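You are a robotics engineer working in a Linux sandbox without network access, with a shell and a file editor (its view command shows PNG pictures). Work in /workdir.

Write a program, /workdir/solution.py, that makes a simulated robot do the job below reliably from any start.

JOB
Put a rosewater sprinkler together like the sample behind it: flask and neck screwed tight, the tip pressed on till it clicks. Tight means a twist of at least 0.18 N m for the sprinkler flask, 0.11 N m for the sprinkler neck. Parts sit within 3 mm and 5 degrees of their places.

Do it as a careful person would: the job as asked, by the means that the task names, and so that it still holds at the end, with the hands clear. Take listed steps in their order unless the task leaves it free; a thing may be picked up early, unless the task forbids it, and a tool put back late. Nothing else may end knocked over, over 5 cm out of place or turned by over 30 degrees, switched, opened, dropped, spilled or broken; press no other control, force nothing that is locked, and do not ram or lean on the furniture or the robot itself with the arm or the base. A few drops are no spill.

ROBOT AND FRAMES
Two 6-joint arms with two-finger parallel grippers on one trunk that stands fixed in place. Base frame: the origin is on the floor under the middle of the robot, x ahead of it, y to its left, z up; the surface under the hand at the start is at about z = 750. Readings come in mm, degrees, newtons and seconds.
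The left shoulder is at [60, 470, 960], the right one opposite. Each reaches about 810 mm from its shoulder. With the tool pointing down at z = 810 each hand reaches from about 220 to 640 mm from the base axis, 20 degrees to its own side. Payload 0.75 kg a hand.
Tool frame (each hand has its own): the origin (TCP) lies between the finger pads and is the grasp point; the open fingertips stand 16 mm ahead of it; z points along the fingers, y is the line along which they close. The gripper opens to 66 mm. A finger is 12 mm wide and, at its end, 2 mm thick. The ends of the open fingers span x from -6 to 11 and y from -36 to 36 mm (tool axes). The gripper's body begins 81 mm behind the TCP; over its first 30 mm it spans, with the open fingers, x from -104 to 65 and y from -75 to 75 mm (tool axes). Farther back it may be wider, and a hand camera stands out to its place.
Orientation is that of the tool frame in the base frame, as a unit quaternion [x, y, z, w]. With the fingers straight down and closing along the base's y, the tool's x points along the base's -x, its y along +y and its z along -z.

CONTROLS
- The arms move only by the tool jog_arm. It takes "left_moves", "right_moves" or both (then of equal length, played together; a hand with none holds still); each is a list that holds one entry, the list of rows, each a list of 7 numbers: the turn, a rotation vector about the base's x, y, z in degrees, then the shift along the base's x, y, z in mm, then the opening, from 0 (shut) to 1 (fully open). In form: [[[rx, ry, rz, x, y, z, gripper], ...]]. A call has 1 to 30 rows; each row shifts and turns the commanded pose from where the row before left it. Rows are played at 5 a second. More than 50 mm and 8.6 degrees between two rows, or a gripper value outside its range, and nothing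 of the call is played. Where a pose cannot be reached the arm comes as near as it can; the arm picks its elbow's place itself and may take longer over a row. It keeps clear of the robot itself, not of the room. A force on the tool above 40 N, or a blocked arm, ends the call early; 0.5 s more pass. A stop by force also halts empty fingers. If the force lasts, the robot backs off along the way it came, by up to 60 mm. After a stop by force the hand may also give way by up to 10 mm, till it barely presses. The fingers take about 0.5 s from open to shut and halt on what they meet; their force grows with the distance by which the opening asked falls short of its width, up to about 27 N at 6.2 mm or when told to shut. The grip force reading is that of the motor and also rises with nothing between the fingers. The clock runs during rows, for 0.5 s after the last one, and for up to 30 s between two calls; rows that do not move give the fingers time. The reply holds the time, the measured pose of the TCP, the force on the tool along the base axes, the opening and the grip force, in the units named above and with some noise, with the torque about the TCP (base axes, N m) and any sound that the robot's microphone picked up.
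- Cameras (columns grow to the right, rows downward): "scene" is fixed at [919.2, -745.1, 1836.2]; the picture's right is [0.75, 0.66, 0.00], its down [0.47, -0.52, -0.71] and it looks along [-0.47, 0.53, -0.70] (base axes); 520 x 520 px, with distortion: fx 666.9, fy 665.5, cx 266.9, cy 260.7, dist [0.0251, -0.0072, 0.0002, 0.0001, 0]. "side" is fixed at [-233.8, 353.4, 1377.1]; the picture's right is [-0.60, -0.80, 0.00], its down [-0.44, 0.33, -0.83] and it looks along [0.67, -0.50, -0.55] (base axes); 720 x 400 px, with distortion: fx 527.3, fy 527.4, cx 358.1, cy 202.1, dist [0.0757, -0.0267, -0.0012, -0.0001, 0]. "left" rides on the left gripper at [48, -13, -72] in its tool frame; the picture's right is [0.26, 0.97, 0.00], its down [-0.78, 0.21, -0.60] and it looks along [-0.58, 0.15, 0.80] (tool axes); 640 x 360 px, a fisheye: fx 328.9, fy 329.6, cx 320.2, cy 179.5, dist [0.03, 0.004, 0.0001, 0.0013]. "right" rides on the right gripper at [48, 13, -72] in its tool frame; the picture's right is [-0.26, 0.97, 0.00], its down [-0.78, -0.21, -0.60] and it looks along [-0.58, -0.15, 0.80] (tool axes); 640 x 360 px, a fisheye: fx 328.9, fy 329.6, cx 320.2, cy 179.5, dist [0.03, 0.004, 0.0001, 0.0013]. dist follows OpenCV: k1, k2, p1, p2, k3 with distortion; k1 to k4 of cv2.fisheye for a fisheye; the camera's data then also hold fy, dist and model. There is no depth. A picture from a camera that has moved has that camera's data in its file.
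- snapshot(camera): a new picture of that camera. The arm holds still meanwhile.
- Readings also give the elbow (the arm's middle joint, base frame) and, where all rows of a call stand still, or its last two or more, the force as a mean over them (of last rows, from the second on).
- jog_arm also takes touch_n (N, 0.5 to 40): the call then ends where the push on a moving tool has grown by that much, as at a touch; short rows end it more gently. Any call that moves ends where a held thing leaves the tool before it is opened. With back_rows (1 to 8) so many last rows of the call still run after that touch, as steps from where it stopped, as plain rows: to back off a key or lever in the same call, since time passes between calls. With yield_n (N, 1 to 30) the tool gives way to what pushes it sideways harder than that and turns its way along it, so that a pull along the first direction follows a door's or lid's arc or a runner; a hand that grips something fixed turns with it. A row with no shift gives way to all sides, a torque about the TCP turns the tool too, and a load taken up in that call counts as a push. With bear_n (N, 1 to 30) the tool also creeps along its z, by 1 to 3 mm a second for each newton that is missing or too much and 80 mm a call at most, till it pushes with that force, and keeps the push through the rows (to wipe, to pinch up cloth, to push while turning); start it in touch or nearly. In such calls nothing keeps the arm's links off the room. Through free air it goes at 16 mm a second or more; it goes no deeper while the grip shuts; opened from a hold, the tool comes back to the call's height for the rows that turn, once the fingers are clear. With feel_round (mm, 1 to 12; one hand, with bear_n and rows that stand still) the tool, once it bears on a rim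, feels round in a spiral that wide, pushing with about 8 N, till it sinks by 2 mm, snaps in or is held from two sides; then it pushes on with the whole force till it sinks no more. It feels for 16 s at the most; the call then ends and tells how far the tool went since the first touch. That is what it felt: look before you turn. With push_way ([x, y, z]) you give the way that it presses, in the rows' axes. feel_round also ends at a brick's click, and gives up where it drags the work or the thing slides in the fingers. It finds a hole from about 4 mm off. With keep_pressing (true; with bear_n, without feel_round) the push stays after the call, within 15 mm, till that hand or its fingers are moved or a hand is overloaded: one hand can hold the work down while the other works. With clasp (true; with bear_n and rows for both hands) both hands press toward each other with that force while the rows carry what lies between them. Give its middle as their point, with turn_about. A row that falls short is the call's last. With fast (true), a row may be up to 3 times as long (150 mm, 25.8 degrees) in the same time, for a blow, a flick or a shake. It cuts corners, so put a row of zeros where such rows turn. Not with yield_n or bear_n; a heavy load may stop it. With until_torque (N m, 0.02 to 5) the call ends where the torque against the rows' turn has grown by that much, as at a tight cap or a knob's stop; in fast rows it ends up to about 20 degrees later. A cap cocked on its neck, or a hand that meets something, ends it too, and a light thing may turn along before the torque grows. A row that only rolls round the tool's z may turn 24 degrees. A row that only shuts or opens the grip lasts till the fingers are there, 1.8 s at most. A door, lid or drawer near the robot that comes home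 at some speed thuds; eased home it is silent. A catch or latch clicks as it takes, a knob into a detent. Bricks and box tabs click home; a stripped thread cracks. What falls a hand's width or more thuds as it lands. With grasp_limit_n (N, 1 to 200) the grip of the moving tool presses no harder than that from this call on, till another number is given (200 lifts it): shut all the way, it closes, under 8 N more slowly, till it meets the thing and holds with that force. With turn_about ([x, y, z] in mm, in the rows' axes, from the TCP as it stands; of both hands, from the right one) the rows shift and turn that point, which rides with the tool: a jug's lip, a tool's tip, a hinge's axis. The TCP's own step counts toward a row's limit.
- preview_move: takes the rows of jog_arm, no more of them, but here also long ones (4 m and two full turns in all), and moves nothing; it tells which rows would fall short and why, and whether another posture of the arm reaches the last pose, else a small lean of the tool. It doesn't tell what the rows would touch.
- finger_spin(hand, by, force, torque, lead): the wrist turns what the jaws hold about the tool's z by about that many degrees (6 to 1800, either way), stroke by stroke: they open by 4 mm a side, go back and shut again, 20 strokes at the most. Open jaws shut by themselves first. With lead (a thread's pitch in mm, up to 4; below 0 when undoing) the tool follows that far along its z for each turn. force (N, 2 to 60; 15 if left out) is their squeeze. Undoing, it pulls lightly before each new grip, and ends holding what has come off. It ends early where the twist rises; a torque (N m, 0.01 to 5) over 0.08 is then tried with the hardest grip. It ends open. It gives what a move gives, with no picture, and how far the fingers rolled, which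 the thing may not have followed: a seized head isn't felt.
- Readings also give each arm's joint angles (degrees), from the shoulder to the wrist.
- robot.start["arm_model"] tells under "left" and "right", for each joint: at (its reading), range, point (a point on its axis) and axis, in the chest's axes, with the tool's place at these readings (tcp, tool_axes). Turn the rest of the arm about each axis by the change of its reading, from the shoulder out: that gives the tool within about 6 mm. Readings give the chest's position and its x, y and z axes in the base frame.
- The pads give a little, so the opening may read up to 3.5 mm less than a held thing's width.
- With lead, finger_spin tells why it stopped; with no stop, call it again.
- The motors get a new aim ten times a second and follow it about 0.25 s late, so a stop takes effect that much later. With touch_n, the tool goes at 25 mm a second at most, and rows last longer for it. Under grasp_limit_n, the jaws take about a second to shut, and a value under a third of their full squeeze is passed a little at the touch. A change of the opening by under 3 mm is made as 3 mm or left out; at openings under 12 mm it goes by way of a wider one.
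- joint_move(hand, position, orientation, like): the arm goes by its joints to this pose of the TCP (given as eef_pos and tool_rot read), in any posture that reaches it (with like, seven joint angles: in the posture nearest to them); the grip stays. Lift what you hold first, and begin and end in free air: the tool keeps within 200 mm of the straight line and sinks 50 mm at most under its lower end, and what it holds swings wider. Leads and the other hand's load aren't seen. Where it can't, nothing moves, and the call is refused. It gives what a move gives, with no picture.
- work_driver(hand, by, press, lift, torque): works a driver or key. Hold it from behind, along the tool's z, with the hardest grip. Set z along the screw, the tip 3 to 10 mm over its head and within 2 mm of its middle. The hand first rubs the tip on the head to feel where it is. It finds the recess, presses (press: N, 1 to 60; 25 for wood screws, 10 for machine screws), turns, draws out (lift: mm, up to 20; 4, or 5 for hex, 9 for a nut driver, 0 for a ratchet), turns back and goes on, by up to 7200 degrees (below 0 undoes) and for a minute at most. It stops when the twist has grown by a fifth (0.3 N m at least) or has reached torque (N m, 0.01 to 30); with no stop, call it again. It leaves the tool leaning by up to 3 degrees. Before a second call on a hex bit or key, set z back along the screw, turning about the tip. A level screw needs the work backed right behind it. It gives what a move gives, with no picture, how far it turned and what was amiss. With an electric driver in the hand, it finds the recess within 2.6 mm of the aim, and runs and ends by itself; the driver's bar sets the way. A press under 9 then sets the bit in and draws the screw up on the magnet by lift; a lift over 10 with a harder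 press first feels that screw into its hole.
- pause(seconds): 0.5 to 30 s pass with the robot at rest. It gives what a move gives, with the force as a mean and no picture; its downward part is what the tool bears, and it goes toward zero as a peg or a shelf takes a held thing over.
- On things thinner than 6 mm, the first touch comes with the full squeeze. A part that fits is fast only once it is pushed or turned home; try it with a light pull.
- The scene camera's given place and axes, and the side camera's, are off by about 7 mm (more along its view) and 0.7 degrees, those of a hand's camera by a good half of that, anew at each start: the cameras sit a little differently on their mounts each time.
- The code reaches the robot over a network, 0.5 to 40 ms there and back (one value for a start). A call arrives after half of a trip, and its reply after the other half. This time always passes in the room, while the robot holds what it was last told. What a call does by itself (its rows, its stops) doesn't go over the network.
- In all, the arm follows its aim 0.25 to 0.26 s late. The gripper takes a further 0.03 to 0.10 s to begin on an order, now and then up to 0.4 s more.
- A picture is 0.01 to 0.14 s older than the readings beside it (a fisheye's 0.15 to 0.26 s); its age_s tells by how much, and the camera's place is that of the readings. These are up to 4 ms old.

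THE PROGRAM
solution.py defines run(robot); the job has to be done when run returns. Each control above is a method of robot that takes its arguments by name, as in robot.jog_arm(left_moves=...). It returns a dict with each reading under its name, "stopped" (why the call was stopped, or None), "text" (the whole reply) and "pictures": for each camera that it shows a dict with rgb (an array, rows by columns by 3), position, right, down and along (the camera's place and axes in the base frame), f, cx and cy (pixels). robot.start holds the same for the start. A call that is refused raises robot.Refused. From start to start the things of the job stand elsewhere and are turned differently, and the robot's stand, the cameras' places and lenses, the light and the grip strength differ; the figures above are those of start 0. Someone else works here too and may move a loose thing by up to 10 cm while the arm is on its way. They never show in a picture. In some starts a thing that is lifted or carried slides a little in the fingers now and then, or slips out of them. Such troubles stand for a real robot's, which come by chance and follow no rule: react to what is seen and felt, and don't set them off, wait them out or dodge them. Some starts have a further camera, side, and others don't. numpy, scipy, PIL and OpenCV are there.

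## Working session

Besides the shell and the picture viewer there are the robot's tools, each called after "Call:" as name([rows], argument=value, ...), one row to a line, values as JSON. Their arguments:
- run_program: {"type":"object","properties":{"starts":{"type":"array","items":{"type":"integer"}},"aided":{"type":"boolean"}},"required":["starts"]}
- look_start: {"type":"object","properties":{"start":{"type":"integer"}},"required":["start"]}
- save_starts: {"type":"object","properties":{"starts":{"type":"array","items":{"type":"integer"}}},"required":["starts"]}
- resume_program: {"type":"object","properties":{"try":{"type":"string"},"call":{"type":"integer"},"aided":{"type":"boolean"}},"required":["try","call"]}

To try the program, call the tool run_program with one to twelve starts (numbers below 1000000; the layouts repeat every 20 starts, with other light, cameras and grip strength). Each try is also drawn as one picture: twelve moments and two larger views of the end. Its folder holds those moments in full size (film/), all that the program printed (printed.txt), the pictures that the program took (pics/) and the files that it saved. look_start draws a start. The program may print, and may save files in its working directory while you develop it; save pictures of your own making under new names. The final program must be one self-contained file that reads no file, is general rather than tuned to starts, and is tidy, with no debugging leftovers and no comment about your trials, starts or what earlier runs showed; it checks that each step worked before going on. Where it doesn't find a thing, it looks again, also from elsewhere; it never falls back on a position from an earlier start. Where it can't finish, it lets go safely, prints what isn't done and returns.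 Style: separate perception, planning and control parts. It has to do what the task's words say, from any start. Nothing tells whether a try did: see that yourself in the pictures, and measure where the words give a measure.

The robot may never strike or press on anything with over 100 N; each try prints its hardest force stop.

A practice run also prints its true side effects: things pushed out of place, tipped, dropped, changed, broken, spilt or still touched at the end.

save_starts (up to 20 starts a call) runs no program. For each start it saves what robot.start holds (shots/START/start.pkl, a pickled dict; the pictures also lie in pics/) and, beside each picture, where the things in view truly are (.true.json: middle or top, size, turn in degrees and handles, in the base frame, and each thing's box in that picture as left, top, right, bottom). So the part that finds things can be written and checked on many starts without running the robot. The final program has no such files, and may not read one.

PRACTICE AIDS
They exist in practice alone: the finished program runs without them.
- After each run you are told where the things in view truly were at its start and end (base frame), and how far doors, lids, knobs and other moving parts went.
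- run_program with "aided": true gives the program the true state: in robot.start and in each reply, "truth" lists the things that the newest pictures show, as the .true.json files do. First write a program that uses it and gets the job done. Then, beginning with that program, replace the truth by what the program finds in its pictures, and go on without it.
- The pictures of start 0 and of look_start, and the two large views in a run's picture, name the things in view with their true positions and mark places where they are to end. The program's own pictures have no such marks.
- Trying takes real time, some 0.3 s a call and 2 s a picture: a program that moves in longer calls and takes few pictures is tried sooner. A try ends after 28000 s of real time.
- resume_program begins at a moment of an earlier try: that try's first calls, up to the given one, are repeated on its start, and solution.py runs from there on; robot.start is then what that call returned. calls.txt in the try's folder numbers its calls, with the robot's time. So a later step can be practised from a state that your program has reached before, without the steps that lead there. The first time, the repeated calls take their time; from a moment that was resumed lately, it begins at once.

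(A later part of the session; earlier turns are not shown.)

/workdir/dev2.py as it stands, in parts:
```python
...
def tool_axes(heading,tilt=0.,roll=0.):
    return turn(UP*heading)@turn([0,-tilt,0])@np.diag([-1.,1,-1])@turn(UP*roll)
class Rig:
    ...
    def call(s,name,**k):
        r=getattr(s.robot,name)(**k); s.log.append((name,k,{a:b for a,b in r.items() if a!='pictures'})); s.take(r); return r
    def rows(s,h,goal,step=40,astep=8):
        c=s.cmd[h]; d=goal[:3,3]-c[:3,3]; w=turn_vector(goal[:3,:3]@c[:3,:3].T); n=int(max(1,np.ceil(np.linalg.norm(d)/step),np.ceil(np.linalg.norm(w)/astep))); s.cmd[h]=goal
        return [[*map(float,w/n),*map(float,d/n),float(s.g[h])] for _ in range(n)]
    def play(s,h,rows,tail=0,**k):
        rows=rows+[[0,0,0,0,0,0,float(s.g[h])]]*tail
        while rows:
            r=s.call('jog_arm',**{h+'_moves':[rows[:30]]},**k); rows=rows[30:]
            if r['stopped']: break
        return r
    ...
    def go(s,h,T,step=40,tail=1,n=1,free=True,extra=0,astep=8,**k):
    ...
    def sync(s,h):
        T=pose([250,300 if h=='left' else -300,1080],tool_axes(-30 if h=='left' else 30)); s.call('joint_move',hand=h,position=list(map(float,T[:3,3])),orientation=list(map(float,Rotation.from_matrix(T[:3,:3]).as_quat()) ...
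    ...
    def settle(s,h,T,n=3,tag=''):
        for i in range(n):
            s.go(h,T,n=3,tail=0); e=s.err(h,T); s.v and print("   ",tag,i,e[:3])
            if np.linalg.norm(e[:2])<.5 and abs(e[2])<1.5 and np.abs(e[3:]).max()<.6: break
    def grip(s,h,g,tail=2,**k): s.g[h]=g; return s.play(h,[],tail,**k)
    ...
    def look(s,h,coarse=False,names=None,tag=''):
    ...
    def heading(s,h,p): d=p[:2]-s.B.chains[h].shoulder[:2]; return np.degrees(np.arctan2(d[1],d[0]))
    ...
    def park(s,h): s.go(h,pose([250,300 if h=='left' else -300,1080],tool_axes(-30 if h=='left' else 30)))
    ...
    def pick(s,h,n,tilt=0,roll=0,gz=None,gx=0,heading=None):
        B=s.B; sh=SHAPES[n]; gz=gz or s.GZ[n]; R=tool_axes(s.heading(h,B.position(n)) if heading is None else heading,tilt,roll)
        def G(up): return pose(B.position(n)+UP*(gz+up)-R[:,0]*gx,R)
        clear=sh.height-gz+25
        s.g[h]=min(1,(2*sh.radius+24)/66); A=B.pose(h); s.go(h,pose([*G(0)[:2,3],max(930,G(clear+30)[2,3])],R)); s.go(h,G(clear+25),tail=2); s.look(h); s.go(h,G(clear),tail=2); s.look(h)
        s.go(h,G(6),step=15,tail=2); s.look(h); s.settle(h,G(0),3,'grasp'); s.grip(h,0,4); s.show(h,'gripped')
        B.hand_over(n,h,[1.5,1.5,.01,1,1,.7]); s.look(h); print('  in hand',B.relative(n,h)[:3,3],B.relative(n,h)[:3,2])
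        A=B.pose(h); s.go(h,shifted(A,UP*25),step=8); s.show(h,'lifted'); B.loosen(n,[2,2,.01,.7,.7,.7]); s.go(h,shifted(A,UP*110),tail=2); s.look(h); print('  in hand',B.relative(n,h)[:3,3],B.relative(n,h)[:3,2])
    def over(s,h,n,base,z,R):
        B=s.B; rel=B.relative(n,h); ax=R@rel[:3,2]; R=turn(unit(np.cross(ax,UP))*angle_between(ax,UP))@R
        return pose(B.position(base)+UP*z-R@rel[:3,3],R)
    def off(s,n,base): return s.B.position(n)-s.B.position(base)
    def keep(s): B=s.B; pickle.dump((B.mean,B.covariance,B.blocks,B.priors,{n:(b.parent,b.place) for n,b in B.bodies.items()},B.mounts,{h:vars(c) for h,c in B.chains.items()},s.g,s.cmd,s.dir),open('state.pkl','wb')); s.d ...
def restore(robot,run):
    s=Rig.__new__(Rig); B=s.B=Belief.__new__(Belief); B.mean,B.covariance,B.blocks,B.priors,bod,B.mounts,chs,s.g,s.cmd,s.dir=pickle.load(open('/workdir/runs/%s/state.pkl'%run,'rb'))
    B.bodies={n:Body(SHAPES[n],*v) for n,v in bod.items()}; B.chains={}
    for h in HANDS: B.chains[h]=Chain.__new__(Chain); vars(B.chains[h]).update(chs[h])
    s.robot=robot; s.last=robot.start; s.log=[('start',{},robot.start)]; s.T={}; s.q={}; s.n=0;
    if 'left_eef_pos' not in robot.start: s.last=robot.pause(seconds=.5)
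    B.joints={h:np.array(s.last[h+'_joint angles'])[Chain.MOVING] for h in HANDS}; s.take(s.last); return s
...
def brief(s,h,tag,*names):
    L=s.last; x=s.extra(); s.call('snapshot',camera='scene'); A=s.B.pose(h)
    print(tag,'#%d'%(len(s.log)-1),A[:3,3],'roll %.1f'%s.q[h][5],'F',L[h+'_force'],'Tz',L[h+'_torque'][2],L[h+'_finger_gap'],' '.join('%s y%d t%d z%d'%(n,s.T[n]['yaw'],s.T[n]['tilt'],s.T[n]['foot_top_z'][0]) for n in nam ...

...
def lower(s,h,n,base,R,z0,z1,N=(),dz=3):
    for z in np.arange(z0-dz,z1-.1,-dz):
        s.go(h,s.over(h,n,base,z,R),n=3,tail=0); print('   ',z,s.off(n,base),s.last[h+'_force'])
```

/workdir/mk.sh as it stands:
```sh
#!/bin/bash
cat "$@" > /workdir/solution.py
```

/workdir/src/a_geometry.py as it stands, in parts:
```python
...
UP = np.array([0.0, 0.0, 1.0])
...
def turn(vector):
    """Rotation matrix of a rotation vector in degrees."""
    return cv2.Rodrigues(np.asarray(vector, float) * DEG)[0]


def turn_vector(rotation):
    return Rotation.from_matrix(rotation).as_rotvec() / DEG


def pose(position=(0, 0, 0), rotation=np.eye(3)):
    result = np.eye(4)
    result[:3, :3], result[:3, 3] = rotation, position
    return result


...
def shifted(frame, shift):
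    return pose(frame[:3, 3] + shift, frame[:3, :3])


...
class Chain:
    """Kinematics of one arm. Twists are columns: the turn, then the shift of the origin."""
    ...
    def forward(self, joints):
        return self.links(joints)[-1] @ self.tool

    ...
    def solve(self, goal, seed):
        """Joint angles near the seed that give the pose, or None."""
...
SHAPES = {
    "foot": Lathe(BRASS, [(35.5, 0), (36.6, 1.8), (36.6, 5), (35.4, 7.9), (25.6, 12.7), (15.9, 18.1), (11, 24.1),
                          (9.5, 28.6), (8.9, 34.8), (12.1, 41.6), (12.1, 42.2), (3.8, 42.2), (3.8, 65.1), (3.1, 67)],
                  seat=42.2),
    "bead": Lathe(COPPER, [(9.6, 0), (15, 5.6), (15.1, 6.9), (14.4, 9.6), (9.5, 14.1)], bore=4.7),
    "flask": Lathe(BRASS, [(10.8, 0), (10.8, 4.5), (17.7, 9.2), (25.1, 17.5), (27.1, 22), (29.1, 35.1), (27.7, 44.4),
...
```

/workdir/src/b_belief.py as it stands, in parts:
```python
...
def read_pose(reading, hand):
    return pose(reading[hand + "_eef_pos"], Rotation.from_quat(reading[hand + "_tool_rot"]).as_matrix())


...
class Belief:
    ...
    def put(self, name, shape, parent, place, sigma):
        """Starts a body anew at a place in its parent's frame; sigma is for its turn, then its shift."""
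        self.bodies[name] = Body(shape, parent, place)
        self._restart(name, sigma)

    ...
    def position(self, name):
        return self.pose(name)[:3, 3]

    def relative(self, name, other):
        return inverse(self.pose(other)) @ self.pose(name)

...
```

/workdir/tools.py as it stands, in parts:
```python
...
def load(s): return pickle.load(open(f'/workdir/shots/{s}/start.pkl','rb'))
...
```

```bash
cd /workdir; cat > e9.py <<'E'
def run(robot):
    s=restore(robot,'018_start0'); B=s.B; h='right'; N=('neck','flask','foot')
    try:
        B.put('peg',SHAPES['tip'],'long board',pose([-60,0,-100]),[.01]*6); R=B.pose(h)[:3,:3]
        s.go(h,s.over(h,'neck','peg',150,R),tail=2); s.look(h); s.settle(h,s.over(h,'neck','peg',133,R),4); lower(s,h,'neck','peg',R,133,115)
        del B.bodies['peg']; B.priors.pop('peg')
        s.grip(h,.7,3); B.put('neck',SHAPES['neck'],'long board',pose([-60,0,12]),[.3,.3,.01,.5,.5,.2]); s.go(h,shifted(B.pose(h),50*UP),step=12); s.look(h,tag='back'); brief(s,h,'back','neck')
        s.pick(h,'neck',gz=40,tilt=20,heading=50); R=tool_axes(s.heading(h,B.position('foot')),20)
        s.go(h,shifted(B.pose(h),60*UP)); s.go(h,s.over(h,'neck','flask',130,R),tail=2); s.look(h); s.go(h,s.over(h,'neck','flask',104,R),tail=2); s.look(h,tag='n'); s.settle(h,s.over(h,'neck','flask',97,R),4);  s.look(h,tag='n'); brief(s,h,'neck',*N); print(s.T['neck']['centre'],s.T['flask']['centre'],s.off('neck','flask'),B.relative('neck',h)[:3,2:].T)
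        lower(s,h,'neck','flask',R,97,82); brief(s,h,'on',*N); s.look(h,tag='on')
        s.grip(h,.7,4); brief(s,h,'open',*N); B.put('neck',SHAPES['neck'],'flask',pose([0,0,87]),[1,1,.01,.5,.5,2]); s.look(h,tag='open'); s.go(h,shifted(B.pose(h),70*UP),step=12); s.look(h,tag='up'); print(B.relative('neck','flask')); s.park(h); brief(s,h,'parked',*N)
    finally: s.keep()
E
./mk.sh src/a_geometry.py src/b_belief.py devtruth.py dev2.py e9.py
```

```text
(no output)
```

Call:
resume_program(try="018_start0", call=319, aided=true)

```text
start 0: the program ran to its end; ended at 358 s after 54 calls; force stops 2, the hardest at 41 N; side effects: none; picture: runs/019_start0/film.png
truly, at the start (base frame, mm): sprinkler foot middle [413.0, 57.0, 783.0], turned 80.0 degrees; copper bead middle [344.0, -173.0, 777.0], turned 89.0 degrees; green petal collar middle [376.0, 181.0, 775.0], turned 82.0 degrees; sprinkler flask middle [388.0, 270.0, 808.0], turned 82.0 degrees; sprinkler neck middle [343.0, -233.0, 811.0], turned 89.0 degrees; pierced sprinkler tip middle [344.0, -113.0, 776.0], turned 89.0 degrees; long peg board middle [344.0, -173.0, 764.0], turned -91.0 degrees; sample sign middle [511.0, 54.0, 769.0], turned -65.0 degrees; water jug middle [400.0, -400.0, 855.0], turned -70.0 degrees; small peg board middle [382.0, 226.0, 764.0], turned -98.0 degrees; sample sprinkler middle [674.0, 107.0, 879.0], turned 65.0 degrees
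truly, at the end (base frame, mm): sprinkler foot middle [340.0, 8.0, 783.0], turned 0.0 degrees; copper bead middle [339.0, 8.0, 799.0], turned 122.0 degrees; green petal collar middle [375.0, 187.0, 775.0], turned 74.0 degrees; sprinkler flask middle [340.0, 8.0, 852.0], turned -43.0 degrees; sprinkler neck middle [340.0, 121.0, 766.0], turned -179.0 degrees; pierced sprinkler tip middle [344.0, -114.0, 776.0], turned 88.0 degrees; water jug middle [400.0, -400.0, 855.0], turned -70.0 degrees; small peg board middle [380.0, 229.0, 764.0], turned -97.0 degrees; long peg board middle [342.0, -174.0, 764.0], turned -92.0 degrees
    130.0 [  2.     1.52 133.56] [-0.3, 0.2, 19.0]
    127.0 [  3.82   2.8  133.79] [0.7, 1.1, 26.7]
    124.0 [  5.89   4.47 133.64] [-2.2, -2.6, 38.2]
    121.0 [  7.09   4.63 134.49] [0.4, 0.7, 3.3]
    118.0 [  7.83   8.67 134.05] [-2.3, -2.4, 37.1]
    115.0 [  9.01   9.02 134.52] [1.2, -0.1, 3.0]
  look 2 right back long:0.59 neck:0.35 fing:0.62
back #16 [ 336.48 -233.6   906.58] roll 5.0 F [-0.2, -1.4, -5.4] Tz 0.05 46.4 neck y70 t0 z762 
gripped right #27 pos [ 337.55 -233.44  801.49] roll -20.2 F [1.8, 0.6, 4.9] T [-0.14, 0.22, 0.01] gap 14.8 26.6 stop None
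  in hand [13.41  0.05 36.92] [-0.34 -0.   -0.94]
lifted right #29 pos [ 338.51 -234.    828.42] roll -16.4 F [1.8, 1.7, -3.8] T [-0.14, 0.18, 0.04] gap 14.8 27.1 stop None
  in hand [13.02  0.03 37.37] [-0.33 -0.   -0.94]
  look 9 right n smal:0.50 coll:0.00 flas:0.01 neck:0.40
  look 10 right n smal:0.50 coll:0.00 flas:0.00 neck:0.42
neck #40 [336.72   8.47 941.23] roll 3.8 F [-3.8, -6.6, -1.3] Tz 0.03 14.8 neck y77 t0 z901 flask y-43 t0 z806 foot y0 t0 z750 
[339.0, 9.0, 951.0] [340.0, 8.0, 852.0] [-0.63 -0.27 95.23] [[-0.32 -0.   -0.95]
 [12.89  0.03 37.61]]
    94.0 [ 1.65 -1.53 94.27] [-3.2, -6.0, -0.6]
    91.0 [ 1.12  1.41 92.79] [-0.1, 1.3, 2.2]
    88.0 [ 1.19  2.59 91.95] [1.5, 3.0, 9.4]
    85.0 [ 2.07  4.52 91.36] [1.4, 3.2, 9.2]
    82.0 [ 2.08  4.13 91.15] [0.5, 0.3, 15.5]
on #46 [338.99  12.11 937.13] roll 3.8 F [0.5, 0.3, 15.5] Tz -0.02 14.8 neck y77 t7 z896 flask y-43 t0 z806 foot y0 t0 z750 
  look 11 right on smal:0.48 coll:0.00 flas:0.00 neck:0.09
open #49 [336.48   5.31 916.15] roll 3.8 F [-0.1, -0.3, 2.2] Tz 0.01 45.8 neck y-179 t101 z742 flask y-43 t0 z806 foot y0 t0 z750 
  look 12 right open smal:0.36 coll:0.00 flas:0.24 neck:0.01 fing:0.58
  look 13 right up smal:0.30 coll:0.00 flas:0.34 neck:0.01 fing:0.65
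[[ 1.    0.    0.01  0.14]
 [ 0.    1.   -0.   -0.02]
 [-0.01  0.    1.   87.81]
 [ 0.    0.    0.    1.  ]]
parked #54 [ 247.76 -300.19 1087.83] roll 16.5 F [3.3, 4.1, 1.1] Tz -0.02 45.8 neck y-179 t101 z742 flask y-43 t0 z806 foot y0 t0 z750
```

```bash
cd /workdir; wc -l runs/018_start0/calls.txt; head -c 600 runs/018_start0/calls.txt; echo; tail -5 runs/018_start0/calls.txt | cut -c1-200; echo; cat runs/019_start0/printed.txt | head -20; sed -n 315,325p runs/019_start0/calls.txt | cut -c1-250
```

```text
319 runs/018_start0/calls.txt
1 1.4 s joint_move
2 3.0 s joint_move
3 4.8 s jog_arm
4 4.8 s snapshot
5 7.2 s jog_arm
6 7.2 s snapshot
7 10.2 s jog_arm
8 10.3 s snapshot
9 12.7 s jog_arm
10 12.7 s snapshot
11 14.8 s jog_arm
12 16.8 s jog_arm
13 16.8 s snapshot
14 19.2 s jog_arm
15 19.3 s snapshot
16 22.3 s jog_arm
17 22.3 s snapshot
18 24.7 s jog_arm
19 24.7 s snapshot
20 27.1 s jog_arm
21 31.4 s jog_arm
22 32.9 s jog_arm
23 32.9 s snapshot
24 34.3 s jog_arm
25 34.3 s snapshot
26 35.9 s jog_arm
27 36.0 s snapshot
28 37.3 s jog_arm
29 38.5 s jog_arm
30 39.6 s jog_arm
31 41.2 s jog_arm
32 41.2 s snapshot
33 43.2 s jog_arm
34 
315 300.1 s snapshot
316 302.1 s jog_arm
317 303.6 s jog_arm
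318 303.6 s snapshot
319 305.0 s jog_arm

    130.0 [  2.     1.52 133.56] [-0.3, 0.2, 19.0]
    127.0 [  3.82   2.8  133.79] [0.7, 1.1, 26.7]
    124.0 [  5.89   4.47 133.64] [-2.2, -2.6, 38.2]
    121.0 [  7.09   4.63 134.49] [0.4, 0.7, 3.3]
    118.0 [  7.83   8.67 134.05] [-2.3, -2.4, 37.1]
    115.0 [  9.01   9.02 134.52] [1.2, -0.1, 3.0]
  look 2 right back long:0.59 neck:0.35 fing:0.62
back #16 [ 336.48 -233.6   906.58] roll 5.0 F [-0.2, -1.4, -5.4] Tz 0.05 46.4 neck y70 t0 z762 
gripped right #27 pos [ 337.55 -233.44  801.49] roll -20.2 F [1.8, 0.6, 4.9] T [-0.14, 0.22, 0.01] gap 14.8 26.6 stop None
  in hand [13.41  0.05 36.92] [-0.34 -0.   -0.94]
lifted right #29 pos [ 338.51 -234.    828.42] roll -16.4 F [1.8, 1.7, -3.8] T [-0.14, 0.18, 0.04] gap 14.8 27.1 stop None
  in hand [13.02  0.03 37.37] [-0.33 -0.   -0.94]
  look 9 right n smal:0.50 coll:0.00 flas:0.01 neck:0.40
  look 10 right n smal:0.50 coll:0.00 flas:0.00 neck:0.42
neck #40 [336.72   8.47 941.23] roll 3.8 F [-3.8, -6.6, -1.3] Tz 0.03 14.8 neck y77 t0 z901 flask y-43 t0 z806 foot y0 t0 z750 
[339.0, 9.0, 951.0] [340.0, 8.0, 852.0] [-0.63 -0.27 95.23] [[-0.32 -0.   -0.95]
 [12.89  0.03 37.61]]
    94.0 [ 1.65 -1.53 94.27] [-3.2, -6.0, -0.6]
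    91.0 [ 1.12  1.41 92.79] [-0.1, 1.3, 2.2]
    88.0 [ 1.19  2.59 91.95] [1.5, 3.0, 9.4]
315 301.4 s snapshot
316 303.3 s jog_arm
317 305.0 s jog_arm
318 305.0 s snapshot
319 306.4 s jog_arm
320 308.1 s jog_arm
321 308.1 s snapshot
322 309.6 s jog_arm
323 310.8 s jog_arm
324 311.9 s jog_arm
325 313.1 s jog_arm
```

View /workdir/runs/019_start0/film.png

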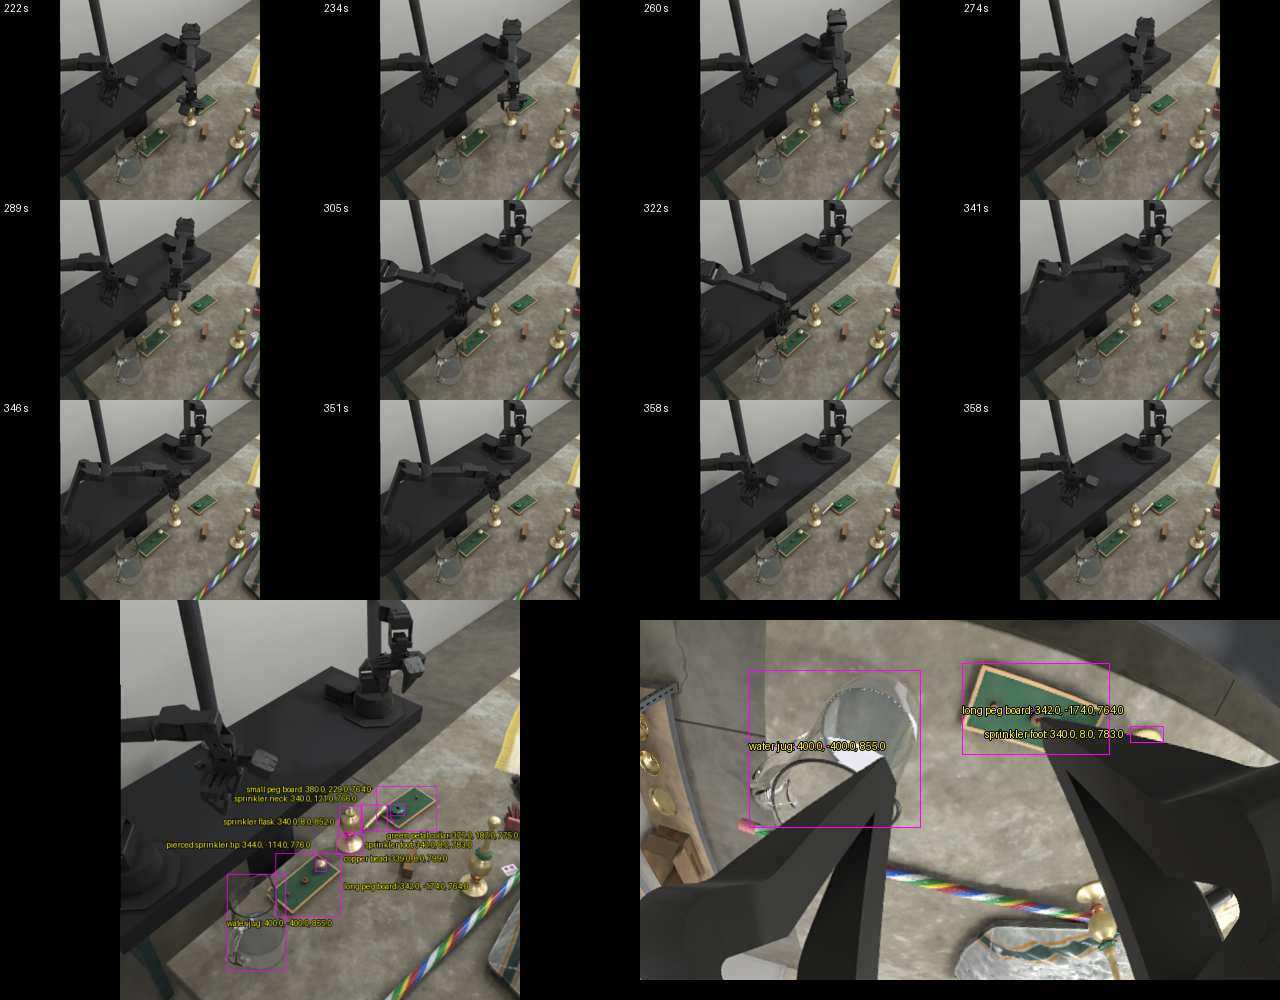

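```bash
cd /workdir; export OMP_NUM_THREADS=1; cat > jl.py <<'E'
import pickle,sys
exec(open('src/a_geometry.py').read()); exec(open('src/b_belief.py').read())
from tools import *
np.set_printoptions(precision=2,suppress=True,linewidth=220,formatter={'float':lambda x:'%6.2f'%x})
def series(run,h,start=0):
    L=pickle.load(open('/workdir/runs/%s/log.pkl'%run,'rb')); ch=Chain(load(start),h)
    cmd=pickle.load(open('/workdir/runs/%s/state.pkl'%run,'rb'))[8][h]; out=[]
    for i in range(len(L)-1,0,-1):
        n,k,r=L[i]
        if n=='jog_arm' and h+'_moves' in k:
            q=ch.solve(read_pose(r,h),np.array(r[h+'_joint angles'])[ch.MOVING]); c=ch.solve(cmd,q); out.append((i,len(k[h+'_moves'][0]),c,q,r))
            if r['stopped']: break
            for row in k[h+'_moves'][0][::-1]: cmd=pose(cmd[:3,3]-row[3:6],turn(-np.array(row[:3]))@cmd[:3,:3])
    return out[::-1]
if __name__=='__main__':
    o=series(sys.argv[1],sys.argv[2])
    for a,b in zip(o,o[1:]): print('%3d %2d'%b[:2],'dc',b[2]-a[2],'dq',b[3]-a[3],'lag',b[2]-b[3],b[4][sys.argv[2]+'_force'])
E
python3 jl.py 019_start0 right; python3 - <<'E'
import pickle
L=pickle.load(open('/workdir/runs/019_start0/log.pkl','rb')); print(L[41][2]['text'])
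E
```

```text
 13  3 dc [  0.00   0.00  -0.00  -0.00   0.00   0.00] dq [  0.00  -0.01  -0.01  -0.00   0.03   0.15] lag [ -0.00   0.01   0.01   0.00  -0.03  -0.15] [1.4, 0.4, -0.1]
 14  5 dc [ -0.01  -3.12  -3.68   0.26   9.33   0.07] dq [ -0.02  -2.20  -3.28   0.19   9.07  -0.04] lag [  0.02  -0.92  -0.39   0.07   0.23  -0.03] [-0.2, -1.4, -5.4]
 17  4 dc [ -3.04 -13.16  15.55   7.19 -23.01 -16.66] dq [ -3.04 -13.38  15.01   7.76 -22.64 -17.13] lag [  0.01  -0.70   0.15  -0.51  -0.13   0.43] [5.2, 4.5, -0.2]
 18  3 dc [  0.45   3.58   1.74  -0.07  -3.92  -0.38] dq [  0.31   2.42   1.82  -0.03  -3.86  -0.19] lag [  0.15   0.46   0.07  -0.55  -0.20   0.24] [1.5, 1.4, 2.9]
 20  3 dc [ -0.41   2.70   2.17   1.00  -5.19  -1.14] dq [ -0.13   2.52   2.23   0.57  -5.20  -0.90] lag [ -0.12   0.64   0.02  -0.12  -0.19   0.01] [1.2, 1.0, 3.3]
 22  8 dc [  0.34  11.94   4.05   7.03 -16.03  -7.64] dq [ -0.18  12.04   4.17  10.21 -16.09 -11.34] lag [  0.39   0.54  -0.11  -3.30  -0.13   3.71] [0.6, 1.5, 3.2]
 24  3 dc [  0.13   0.96  -0.05  -1.73  -1.08   2.09] dq [  0.08   1.03  -0.01  -1.94  -1.13   2.29] lag [  0.45   0.46  -0.14  -3.10  -0.08   3.51] [1.2, 0.5, 3.5]
 25  3 dc [  0.06  -1.85   0.01  -0.05   0.06   0.11] dq [  0.06  -0.54  -0.03  -0.86   0.20   1.15] lag [  0.44  -0.85  -0.10  -2.29  -0.22   2.47] [2.3, 1.8, -5.4]
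 26  3 dc [ -0.01   2.02   0.04   0.70  -0.25  -0.76] dq [  0.26   0.48   0.07  -0.49  -0.46   0.78] lag [  0.17   0.68  -0.13  -1.11  -0.00   0.93] [1.4, 0.1, 3.3]
 27  4 dc [  0.00   0.00  -0.00  -0.00   0.00   0.00] dq [  0.08  -0.00   0.07  -0.07  -0.08   0.13] lag [  0.10   0.69  -0.20  -1.04   0.07   0.80] [1.8, 0.6, 4.9]
 29  6 dc [ -0.03  -6.12  -1.07  -3.93   4.96   4.31] dq [ -0.15  -4.66  -0.87  -3.75   5.29   3.78] lag [  0.22  -0.77  -0.40  -1.22  -0.26   1.33] [1.8, 1.7, -3.8]
 30  5 dc [  0.08 -11.76  -5.62  -4.37  17.24   5.03] dq [  0.03 -11.93  -5.06  -4.67  16.61   5.52] lag [  0.28  -0.60  -0.96  -0.92   0.38   0.84] [0.1, -0.1, -5.6]
 32  3 dc [ -0.03  -5.56  -6.76  -1.33  12.15   1.61] dq [  0.12  -5.05  -7.13  -1.91  11.93   2.37] lag [  0.13  -1.11  -0.59  -0.33   0.60   0.08] [0.4, -1.2, -5.7]
 33  9 dc [ 21.47  36.77 -49.14  -4.03  14.87  12.69] dq [ 21.43  36.18 -49.74  -3.98  15.42  12.43] lag [  0.17  -0.52   0.01  -0.39   0.05   0.34] [-4.7, -9.4, -2.4]
 35  3 dc [  0.02  -1.80   4.22   0.45  -4.77   0.02] dq [  0.01  -0.20   3.50  -0.01  -4.35   0.31] lag [  0.17  -2.13   0.74   0.07  -0.38   0.05] [5.6, 11.6, -2.5]
 37  3 dc [ -0.02   2.20   0.90   0.09  -1.04  -0.58] dq [  0.01   0.26   1.15   0.40  -1.05  -0.84] lag [  0.14  -0.19   0.49  -0.25  -0.36   0.31] [0.9, 0.9, 1.9]
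 38  3 dc [ -0.01   0.03  -0.59  -0.43  -0.01   0.56] dq [  0.04  -0.04   0.30  -0.31  -0.53   0.45] lag [  0.09  -0.12  -0.40  -0.36   0.16   0.42] [-3.8, -6.6, -1.3]
 41  3 dc [ -0.32   0.17  -0.23   0.04   0.07  -0.05] dq [ -0.29   0.20  -0.17   0.09   0.22  -0.01] lag [  0.06  -0.15  -0.45  -0.42   0.01   0.38] [-3.2, -6.0, -0.6]
 42  3 dc [  0.45   0.18   0.83  -0.00  -0.79   0.00] dq [  0.35   0.26  -0.05  -0.43  -0.57   0.39] lag [  0.16  -0.23   0.42   0.01  -0.21  -0.01] [-0.1, 1.3, 2.2]
 43  3 dc [ -0.40   0.13   0.60   0.53  -0.49  -0.48] dq [ -0.06   0.01   0.22   0.32  -0.55  -0.38] lag [ -0.18  -0.12   0.81   0.22  -0.15  -0.11] [1.5, 3.0, 9.4]
 44  3 dc [ -0.00   0.15   0.58   0.05  -0.46   0.01] dq [ -0.07  -0.16   0.58   0.25  -1.24  -0.33] lag [ -0.12   0.19   0.81   0.02   0.64   0.23] [1.4, 3.2, 9.2]
 45  3 dc [ -0.00   1.26   0.45  -0.40   0.24   0.48] dq [  0.03   0.00   0.02  -0.17   0.05   0.26] lag [ -0.16   1.45   1.23  -0.21   0.83   0.45] [0.5, 0.3, 15.5]
 48  4 dc [  0.00   0.00  -0.00   0.00   0.00  -0.00] dq [ -0.09   1.44   1.04  -0.07   0.46   0.02] lag [ -0.07   0.01   0.20  -0.14   0.37   0.43] [-0.1, -0.3, 2.2]
 51  7 dc [ -0.00  -3.06  -8.73   0.04  12.25   0.14] dq [ -0.05  -1.25  -8.29   0.05  12.29   0.30] lag [ -0.02  -1.80  -0.24  -0.15   0.33   0.27] [0.2, 0.3, -3.4]
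 53 10 dc [-18.16 -48.13  39.38   0.07  24.52  11.65] dq [-17.37 -49.17  37.85  -0.36  25.24  12.42] lag [ -0.81  -0.76   1.28   0.27  -0.39  -0.51] [3.3, 4.1, 1.1]
clock: 346.7
left_eef_pos: [241.5, 305.4, 1068.0]
left_tool_rot: [0.234, 0.972, -0.01, 0.006]
left_force: [0.1, 0.1, 0.7]
left_torque: [-0.01, 0.01, 0.01]
left_finger_gap: 59.7
left_finger_force: 0.1
left_joint angles: [41.6, -22.3, 0.0, 110.8, 0.7, 90.3, 14.5]
left_elbow: [16.2, 509.1, 1260.1]
right_eef_pos: [337.0, 17.5, 944.0]
right_tool_rot: [-0.485, 0.855, 0.073, 0.17]
right_force: [-3.2, -6.0, -0.6]
right_torque: [-0.14, 0.11, 0.0]
right_finger_gap: 14.8
right_finger_force: 27.1
right_joint angles: [61.5, 28.6, 0.0, 73.8, -3.8, 56.5, 3.9]
right_elbow: [153.1, -298.1, 1194.8]
right joints allow a turn about the tool's z of: [170.0, -180.0]
chest position: [-0.1, 0.0, 960.0]
chest axes: [[1.0, 0.0, 0.0], [0.0, 1.0, 0.0], [0.0, 0.0, 1.0]]
stops so far: 2, the hardest at 41 N
```

```bash
cd /workdir; cat > e10.py <<'E'
def run(robot):
    np.set_printoptions(formatter={'float':lambda x:'%6.2f'%x})
    s=Rig(robot); B=s.B; h='right'; ch=B.chains[h]
    s.sync(h)
    for (d,z,tl) in((520,960,0),(400,900,0)):
        p=np.r_[ch.shoulder[:2]+d*np.array([.4,.917]),z]; s.go(h,pose(p,tool_axes(s.heading(h,p),tl)),tail=3)
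        c=ch.solve(s.cmd[h],s.q[h]); print('posture',c)
        sc=np.array([.3,1,.5,.3,.3,.3])
        for u,n in [(3,3),(.3,1),(.3,1),(.1,1),(-.6,1),(-.6,1),(-.3,1),(-.3,1),(-.3,1),(-.3,1),(-.3,1),(-.3,1),(1.2,1),(.3,1),(.3,1),(.3,1),(.3,1),(-3,1),(3,1),(-3,6),(3,6)]:
            q0=s.q[h]; c=c+u*sc; G=ch.forward(c); s.play(h,s.rows(h,G,np.linalg.norm(G[:3,3]-s.cmd[h][:3,3])/n+1e-3)); q1=s.q[h]
            s.call('pause',seconds=.5); q2=s.q[h]; s.call('pause',seconds=2); q3=s.q[h]
            print('%4.1f %d'%(u,n),'dq',(q3-q0)[:5],'lag',(c-q3)[:5],'creep',(q2-q1)[:5],(q3-q2)[:5])
E
./mk.sh src/a_geometry.py src/b_belief.py devtruth.py dev2.py e10.py
```

```text
(no output)
```

Call:
run_program(starts=[0], aided=false)

```text
start 0: the program ran to its end; ended at 192 s after 129 calls; force stops 0; side effects: none; picture: runs/020_start0/film.png
truly, at the start (base frame, mm): sprinkler foot middle [413.0, 57.0, 783.0], turned 80.0 degrees; copper bead middle [344.0, -173.0, 777.0], turned 89.0 degrees; green petal collar middle [376.0, 181.0, 775.0], turned 82.0 degrees; sprinkler flask middle [388.0, 270.0, 808.0], turned 82.0 degrees; sprinkler neck middle [343.0, -233.0, 811.0], turned 89.0 degrees; pierced sprinkler tip middle [344.0, -113.0, 776.0], turned 89.0 degrees; long peg board middle [344.0, -173.0, 764.0], turned -91.0 degrees; sample sign middle [511.0, 54.0, 769.0], turned -65.0 degrees; water jug middle [400.0, -400.0, 855.0], turned -70.0 degrees; small peg board middle [382.0, 226.0, 764.0], turned -98.0 degrees; sample sprinkler middle [674.0, 107.0, 879.0], turned 65.0 degrees
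truly, at the end (base frame, mm): sprinkler foot middle [413.0, 57.0, 783.0], turned 80.0 degrees; copper bead middle [344.0, -173.0, 777.0], turned 89.0 degrees; green petal collar middle [376.0, 181.0, 775.0], turned 82.0 degrees; sprinkler flask middle [388.0, 270.0, 808.0], turned 82.0 degrees; sprinkler neck middle [343.0, -233.0, 811.0], turned 89.0 degrees; pierced sprinkler tip middle [344.0, -113.0, 776.0], turned 89.0 degrees; long peg board middle [344.0, -173.0, 764.0], turned -91.0 degrees; water jug middle [400.0, -400.0, 855.0], turned -70.0 degrees; small peg board middle [382.0, 226.0, 764.0], turned -98.0 degrees; sample sign middle [511.0, 54.0, 769.0], turned -65.0 degrees
0.24  -0.10  -0.07  -0.17] lag [ -0.12  -1.50  -0.66  -0.04  -0.15] creep [  0.03  -0.05   0.00  -0.07  -0.05] [ -0.03  -0.02  -0.11   0.03  -0.03]
-0.3 1 dq [ -0.03  -0.33  -0.12  -0.14  -0.15] lag [ -0.18  -1.47  -0.69   0.01  -0.09] creep [ -0.01   0.01  -0.09  -0.00   0.07] [ -0.04  -0.12   0.01  -0.04  -0.15]
-0.3 1 dq [ -0.09  -0.27  -0.20  -0.18   0.02] lag [ -0.17  -1.50  -0.64   0.11  -0.20] creep [  0.02  -0.05  -0.02  -0.07  -0.03] [ -0.06  -0.08  -0.08   0.10   0.10]
-0.3 1 dq [ -0.15  -0.40  -0.07  -0.15  -0.13] lag [ -0.12  -1.40  -0.71   0.17  -0.16] creep [ -0.01   0.02  -0.09  -0.00   0.07] [ -0.03  -0.09  -0.05   0.03  -0.02]
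-0.3 1 dq [ -0.05  -0.31  -0.15  -0.07  -0.04] lag [ -0.16  -1.39  -0.71   0.15  -0.20] creep [ -0.03  -0.09   0.04   0.03  -0.11] [ -0.02  -0.08  -0.03   0.04  -0.04]
-0.3 1 dq [  0.02  -0.32  -0.23  -0.17   0.10] lag [ -0.27  -1.37  -0.64   0.23  -0.39] creep [ -0.01   0.03  -0.11  -0.00   0.08] [ -0.02  -0.12  -0.07   0.04   0.02]
 1.2 1 dq [  0.13   0.04   0.41   0.32  -0.22] lag [ -0.04  -0.21  -0.44   0.27   0.19] creep [  0.02  -0.00   0.07   0.00  -0.07] [  0.05   0.05   0.04  -0.03   0.07]
 0.3 1 dq [  0.15   0.14   0.30   0.01  -0.03] lag [ -0.10  -0.05  -0.59   0.35   0.31] creep [ -0.02  -0.07   0.26  -0.00  -0.19] [  0.02   0.06   0.02  -0.04   0.08]
 0.3 1 dq [ -0.01   0.33   0.17   0.36  -0.02] lag [  0.00  -0.08  -0.61   0.08   0.42] creep [ -0.02   0.19   0.08  -0.04  -0.11] [  0.02   0.06  -0.02  -0.03   0.12]
 0.3 1 dq [  0.08   0.32   0.08  -0.03   0.17] lag [  0.01  -0.10  -0.54   0.21   0.34] creep [  0.01   0.17   0.01   0.04   0.07] [  0.06   0.01   0.06  -0.10  -0.00]
 0.3 1 dq [  0.14   0.26   0.16   0.01   0.00] lag [ -0.04  -0.06  -0.55   0.29   0.43] creep [ -0.05   0.05   0.11   0.07  -0.06] [  0.05   0.01   0.10  -0.10  -0.04]
-3.0 1 dq [ -0.84  -1.44  -1.41  -0.62  -0.23] lag [ -0.10  -1.62  -0.64   0.01  -0.24] creep [ -0.20  -0.16   0.12   0.14  -0.19] [  0.04   0.05  -0.25  -0.07   0.10]
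 3.0 1 dq [  0.69   1.52   1.27   0.79   0.33] lag [  0.11  -0.14  -0.41   0.12   0.33] creep [ -0.05   0.08   0.08   0.07  -0.06] [  0.03   0.04   0.04  -0.03   0.08]
-3.0 6 dq [ -0.79  -1.79  -1.02  -0.86  -0.41] lag [  0.00  -1.35  -0.88   0.08  -0.16] creep [  0.03   0.00  -0.11  -0.18   0.07] [  0.02  -0.10  -0.05  -0.03  -0.11]
 3.0 6 dq [  0.99   1.86   0.84   0.77   0.57] lag [ -0.09  -0.22  -0.22   0.21   0.17] creep [  0.00  -0.01   0.08   0.00  -0.07] [  0.03   0.03   0.09  -0.03   0.04]
```

```bash
cd /workdir; cat runs/020_start0/printed.txt
```

```text
sync [ -0.32  -1.11   0.24   0.14  -0.36  -0.05] 
posture [ 66.58  35.82  57.15   0.16  87.57  -0.19]
 3.0 3 dq [  0.59   3.27   0.45   0.88   1.24] lag [  0.10  -0.48  -0.12   0.12   0.20] creep [  0.02   0.12  -0.13  -0.03   0.17] [ -0.02   0.05   0.05   0.06  -0.01]
 0.3 1 dq [  0.15   0.12   0.51  -0.01  -0.06] lag [  0.04  -0.30  -0.48   0.22   0.35] creep [  0.00  -0.04   0.14   0.00  -0.09] [ -0.02   0.03   0.09   0.06  -0.03]
 0.3 1 dq [  0.03   0.24   0.25   0.33  -0.02] lag [  0.10  -0.24  -0.58  -0.03   0.45] creep [  0.01  -0.02   0.09   0.00  -0.07] [ -0.00   0.08  -0.05   0.06   0.06]
 0.1 1 dq [  0.06   0.37   0.10  -0.02   0.52] lag [  0.07  -0.51  -0.63   0.03  -0.03] creep [  0.05   0.02  -0.01  -0.00  -0.00] [  0.04   0.08  -0.12  -0.10   0.10]
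-0.6 1 dq [ -0.00  -0.10   0.06  -0.16  -0.40] lag [ -0.11  -1.00  -1.00   0.01   0.19] creep [ -0.01   0.03  -0.07  -0.00   0.04] [  0.01  -0.09   0.09  -0.06  -0.10]
-0.6 1 dq [ -0.05   0.02  -0.64  -0.07   0.11] lag [ -0.24  -1.62  -0.66  -0.09  -0.10] creep [ -0.01   0.05  -0.17  -0.00   0.12] [  0.02  -0.03  -0.13  -0.06   0.06]
-0.3 1 dq [ -0.21  -0.09  -0.11  -0.06  -0.06] lag [ -0.12  -1.83  -0.70  -0.13  -0.14] creep [  0.00   0.04  -0.15  -0.01   0.11] [ -0.06  -0.00  -0.20   0.10   0.13]
-0.3 1 dq [ -0.16  -0.45   0.08  -0.22  -0.74] lag [ -0.06  -1.68  -0.93   0.00   0.52] creep [  0.02  -0.07   0.03  -0.06  -0.06] [  0.02  -0.18   0.22  -0.06  -0.14]
-0.3 1 dq [ -0.06  -0.04  -0.28  -0.07   0.23] lag [ -0.09  -1.94  -0.80  -0.02   0.20] creep [ -0.03   0.06  -0.21   0.09   0.09] [ -0.02  -0.10   0.01  -0.07  -0.01]
-0.3 1 dq [ -0.09  -0.18  -0.41  -0.18   0.14] lag [ -0.09  -2.06  -0.54   0.07  -0.04] creep [ -0.10   0.05  -0.18   0.15   0.17] [  0.01  -0.14   0.06  -0.13  -0.11]
-0.3 1 dq [ -0.03  -0.62   0.03   0.03  -0.40] lag [ -0.15  -1.74  -0.72  -0.05   0.27] creep [ -0.00  -0.03   0.01  -0.00   0.02] [  0.03  -0.08   0.04  -0.06  -0.05]
-0.3 1 dq [ -0.07  -0.28  -0.07  -0.20   0.07] lag [ -0.17  -1.76  -0.80   0.06   0.12] creep [  0.01  -0.08   0.09  -0.06  -0.10] [  0.00   0.00  -0.14   0.00   0.14]
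 1.2 1 dq [  0.01   0.02   0.22   0.41   0.17] lag [  0.18  -0.58  -0.42   0.01   0.30] creep [  0.01   0.03   0.01   0.06   0.06] [ -0.01   0.00   0.10   0.06  -0.01]
 0.3 1 dq [  0.20   0.11   0.31  -0.11   0.22] lag [  0.07  -0.38  -0.58   0.21   0.17] creep [ -0.01   0.16  -0.15  -0.03   0.16] [  0.02  -0.03   0.12   0.00  -0.08]
 0.3 1 dq [ -0.00   0.43   0.08   0.45   0.16] lag [  0.16  -0.51  -0.51  -0.15   0.10] creep [ -0.00   0.07  -0.07   0.06   0.09] [  0.01   0.02  -0.01   0.00  -0.01]
 0.3 1 dq [  0.18   0.03   0.09  -0.17   0.01] lag [  0.07  -0.24  -0.45   0.11   0.18] creep [  0.03   0.04  -0.03  -0.09   0.05] [ -0.02   0.01   0.07   0.06   0.02]
 0.3 1 dq [  0.11   0.42   0.10  -0.02   0.05] lag [  0.05  -0.36  -0.40   0.21   0.22] creep [ -0.02   0.06  -0.06   0.06   0.09] [  0.03   0.03   0.07  -0.03   0.06]
-3.0 1 dq [ -0.87  -1.04  -1.71  -0.56  -0.23] lag [  0.02  -2.32  -0.18  -0.13  -0.45] creep [ -0.01  -0.04  -0.04  -0.06  -0.02] [ -0.07   0.13  -0.38   0.09   0.19]
 3.0 1 dq [  0.75   0.86   1.95   0.57   0.02] lag [  0.17  -0.18  -0.64   0.20   0.43] creep [  0.01   0.03   0.10  -0.03   0.02] [  0.00  -0.01   0.11   0.06  -0.01]
-3.0 6 dq [ -0.74  -1.51  -0.70  -0.67  -0.96] lag [  0.01  -1.66  -1.43  -0.03   0.49] creep [ -0.02  -0.10  -0.02   0.03  -0.04] [ -0.04  -0.07   0.00   0.03  -0.09]
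 3.0 6 dq [  0.69   1.56   0.52   0.76   1.03] lag [  0.22  -0.23  -0.45   0.11   0.36] creep [  0.02  -0.03   0.11   0.00  -0.08] [ -0.02  -0.01   0.13   0.06  -0.03]
posture [ 65.94  12.70 101.94  -0.20  63.53  -0.44]
 3.0 3 dq [  0.99   1.60   1.28   0.63   0.87] lag [  0.29  -0.10  -0.30   0.13   0.27] creep [ -0.03   0.14   0.06   0.14  -0.01] [  0.06   0.00   0.11  -0.10  -0.05]
 0.3 1 dq [  0.09   0.50  -0.02   0.11   0.29] lag [  0.28  -0.30  -0.13   0.11   0.07] creep [  0.03  -0.02   0.07   0.00  -0.05] [ -0.08   0.07  -0.04   0.06   0.06]
 0.3 1 dq [  0.36   0.15   0.20  -0.04  -0.04] lag [  0.02  -0.16  -0.18   0.24   0.20] creep [  0.09   0.08  -0.02  -0.03   0.10] [  0.01  -0.03   0.15  -0.00  -0.13]
 0.1 1 dq [  0.00   0.28   0.04  -0.00   0.10] lag [  0.04  -0.33  -0.17   0.27   0.13] creep [  0.00  -0.02   0.07   0.00  -0.05] [  0.02  -0.01   0.09   0.00  -0.07]
-0.6 1 dq [ -0.02  -0.00  -0.06  -0.00   0.07] lag [ -0.12  -0.93  -0.40   0.10  -0.11] creep [  0.01   0.01  -0.03   0.00   0.03] [ -0.01   0.00  -0.05  -0.00   0.05]
-0.6 1 dq [ -0.25  -0.10  -0.09  -0.06  -0.07] lag [ -0.04  -1.44  -0.62  -0.02  -0.23] creep [ -0.01   0.01  -0.09  -0.00   0.07] [  0.00  -0.07  -0.05  -0.07   0.03]
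-0.3 1 dq [ -0.01  -0.24  -0.10  -0.07  -0.17] lag [ -0.12  -1.50  -0.66  -0.04  -0.15] creep [  0.03  -0.05   0.00  -0.07  -0.05] [ -0.03  -0.02  -0.11   0.03  -0.03]
-0.3 1 dq [ -0.03  -0.33  -0.12  -0.14  -0.15] lag [ -0.18  -1.47  -0.69   0.01  -0.09] creep [ -0.01   0.01  -0.09  -0.00   0.07] [ -0.04  -0.12   0.01  -0.04  -0.15]
-0.3 1 dq [ -0.09  -0.27  -0.20  -0.18   0.02] lag [ -0.17  -1.50  -0.64   0.11  -0.20] creep [  0.02  -0.05  -0.02  -0.07  -0.03] [ -0.06  -0.08  -0.08   0.10   0.10]
-0.3 1 dq [ -0.15  -0.40  -0.07  -0.15  -0.13] lag [ -0.12  -1.40  -0.71   0.17  -0.16] creep [ -0.01   0.02  -0.09  -0.00   0.07] [ -0.03  -0.09  -0.05   0.03  -0.02]
-0.3 1 dq [ -0.05  -0.31  -0.15  -0.07  -0.04] lag [ -0.16  -1.39  -0.71   0.15  -0.20] creep [ -0.03  -0.09   0.04   0.03  -0.11] [ -0.02  -0.08  -0.03   0.04  -0.04]
-0.3 1 dq [  0.02  -0.32  -0.23  -0.17   0.10] lag [ -0.27  -1.37  -0.64   0.23  -0.39] creep [ -0.01   0.03  -0.11  -0.00   0.08] [ -0.02  -0.12  -0.07   0.04   0.02]
 1.2 1 dq [  0.13   0.04   0.41   0.32  -0.22] lag [ -0.04  -0.21  -0.44   0.27   0.19] creep [  0.02  -0.00   0.07   0.00  -0.07] [  0.05   0.05   0.04  -0.03   0.07]
 0.3 1 dq [  0.15   0.14   0.30   0.01  -0.03] lag [ -0.10  -0.05  -0.59   0.35   0.31] creep [ -0.02  -0.07   0.26  -0.00  -0.19] [  0.02   0.06   0.02  -0.04   0.08]
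 0.3 1 dq [ -0.01   0.33   0.17   0.36  -0.02] lag [  0.00  -0.08  -0.61   0.08   0.42] creep [ -0.02   0.19   0.08  -0.04  -0.11] [  0.02   0.06  -0.02  -0.03   0.12]
 0.3 1 dq [  0.08   0.32   0.08  -0.03   0.17] lag [  0.01  -0.10  -0.54   0.21   0.34] creep [  0.01   0.17   0.01   0.04   0.07] [  0.06   0.01   0.06  -0.10  -0.00]
 0.3 1 dq [  0.14   0.26   0.16   0.01   0.00] lag [ -0.04  -0.06  -0.55   0.29   0.43] creep [ -0.05   0.05   0.11   0.07  -0.06] [  0.05   0.01   0.10  -0.10  -0.04]
-3.0 1 dq [ -0.84  -1.44  -1.41  -0.62  -0.23] lag [ -0.10  -1.62  -0.64   0.01  -0.24] creep [ -0.20  -0.16   0.12   0.14  -0.19] [  0.04   0.05  -0.25  -0.07   0.10]
 3.0 1 dq [  0.69   1.52   1.27   0.79   0.33] lag [  0.11  -0.14  -0.41   0.12   0.33] creep [ -0.05   0.08   0.08   0.07  -0.06] [  0.03   0.04   0.04  -0.03   0.08]
-3.0 6 dq [ -0.79  -1.79  -1.02  -0.86  -0.41] lag [  0.00  -1.35  -0.88   0.08  -0.16] creep [  0.03   0.00  -0.11  -0.18   0.07] [  0.02  -0.10  -0.05  -0.03  -0.11]
 3.0 6 dq [  0.99   1.86   0.84   0.77   0.57] lag [ -0.09  -0.22  -0.22   0.21   0.17] creep [  0.00  -0.01   0.08   0.00  -0.07] [  0.03   0.03   0.09  -0.03   0.04]
```

```bash
cd /workdir; cat > e10.py <<'E'
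def run(robot):
    np.set_printoptions(formatter={'float':lambda x:'%6.2f'%x})
    s=Rig(robot); B=s.B; h='right'; ch=B.chains[h]
    s.sync(h)
    for (d,z,tl) in((520,960,0),):
        rad=np.array([.4,.917,0]); lat=np.cross(UP,rad); F=np.array([rad,lat,UP])
        p=np.r_[ch.shoulder[:2]+d*rad[:2],z+30]; s.go(h,pose(p,tool_axes(s.heading(h,p),tl)),tail=3)
        for u,n in [((0,0,-30),4)]+[((0,0,-1),1)]*10+[((0,0,0),1)]*3+[((0,0,-3),3)]*6+[((0,0,-10),10)]*3+[((-1,0,0),1)]*10+[((0,1,0),1)]*8:
            q0=s.q[h]; A=read_pose(s.last,h); G=shifted(s.cmd[h],np.array(u)@F); s.cmd[h]=G
            s.play(h,[[0,0,0,*map(float,np.array(u)@F/n),1.]]*n); M1=read_pose(s.last,h)
            s.call('pause',seconds=1); M=read_pose(s.last,h); c=ch.solve(G,s.q[h])
            print('%12s %2d'%(u,n),'d',F@(M-A)[:3,3],'off',F@(M-G)[:3,3],'rot',F@turn_vector(M[:3,:3]@G[:3,:3].T),'creep',F@(M-M1)[:3,3],'lag',(c-s.q[h])[:5],s.last[h+'_force'])
E
./mk.sh src/a_geometry.py src/b_belief.py devtruth.py dev2.py e10.py
```

```text
(no output)
```

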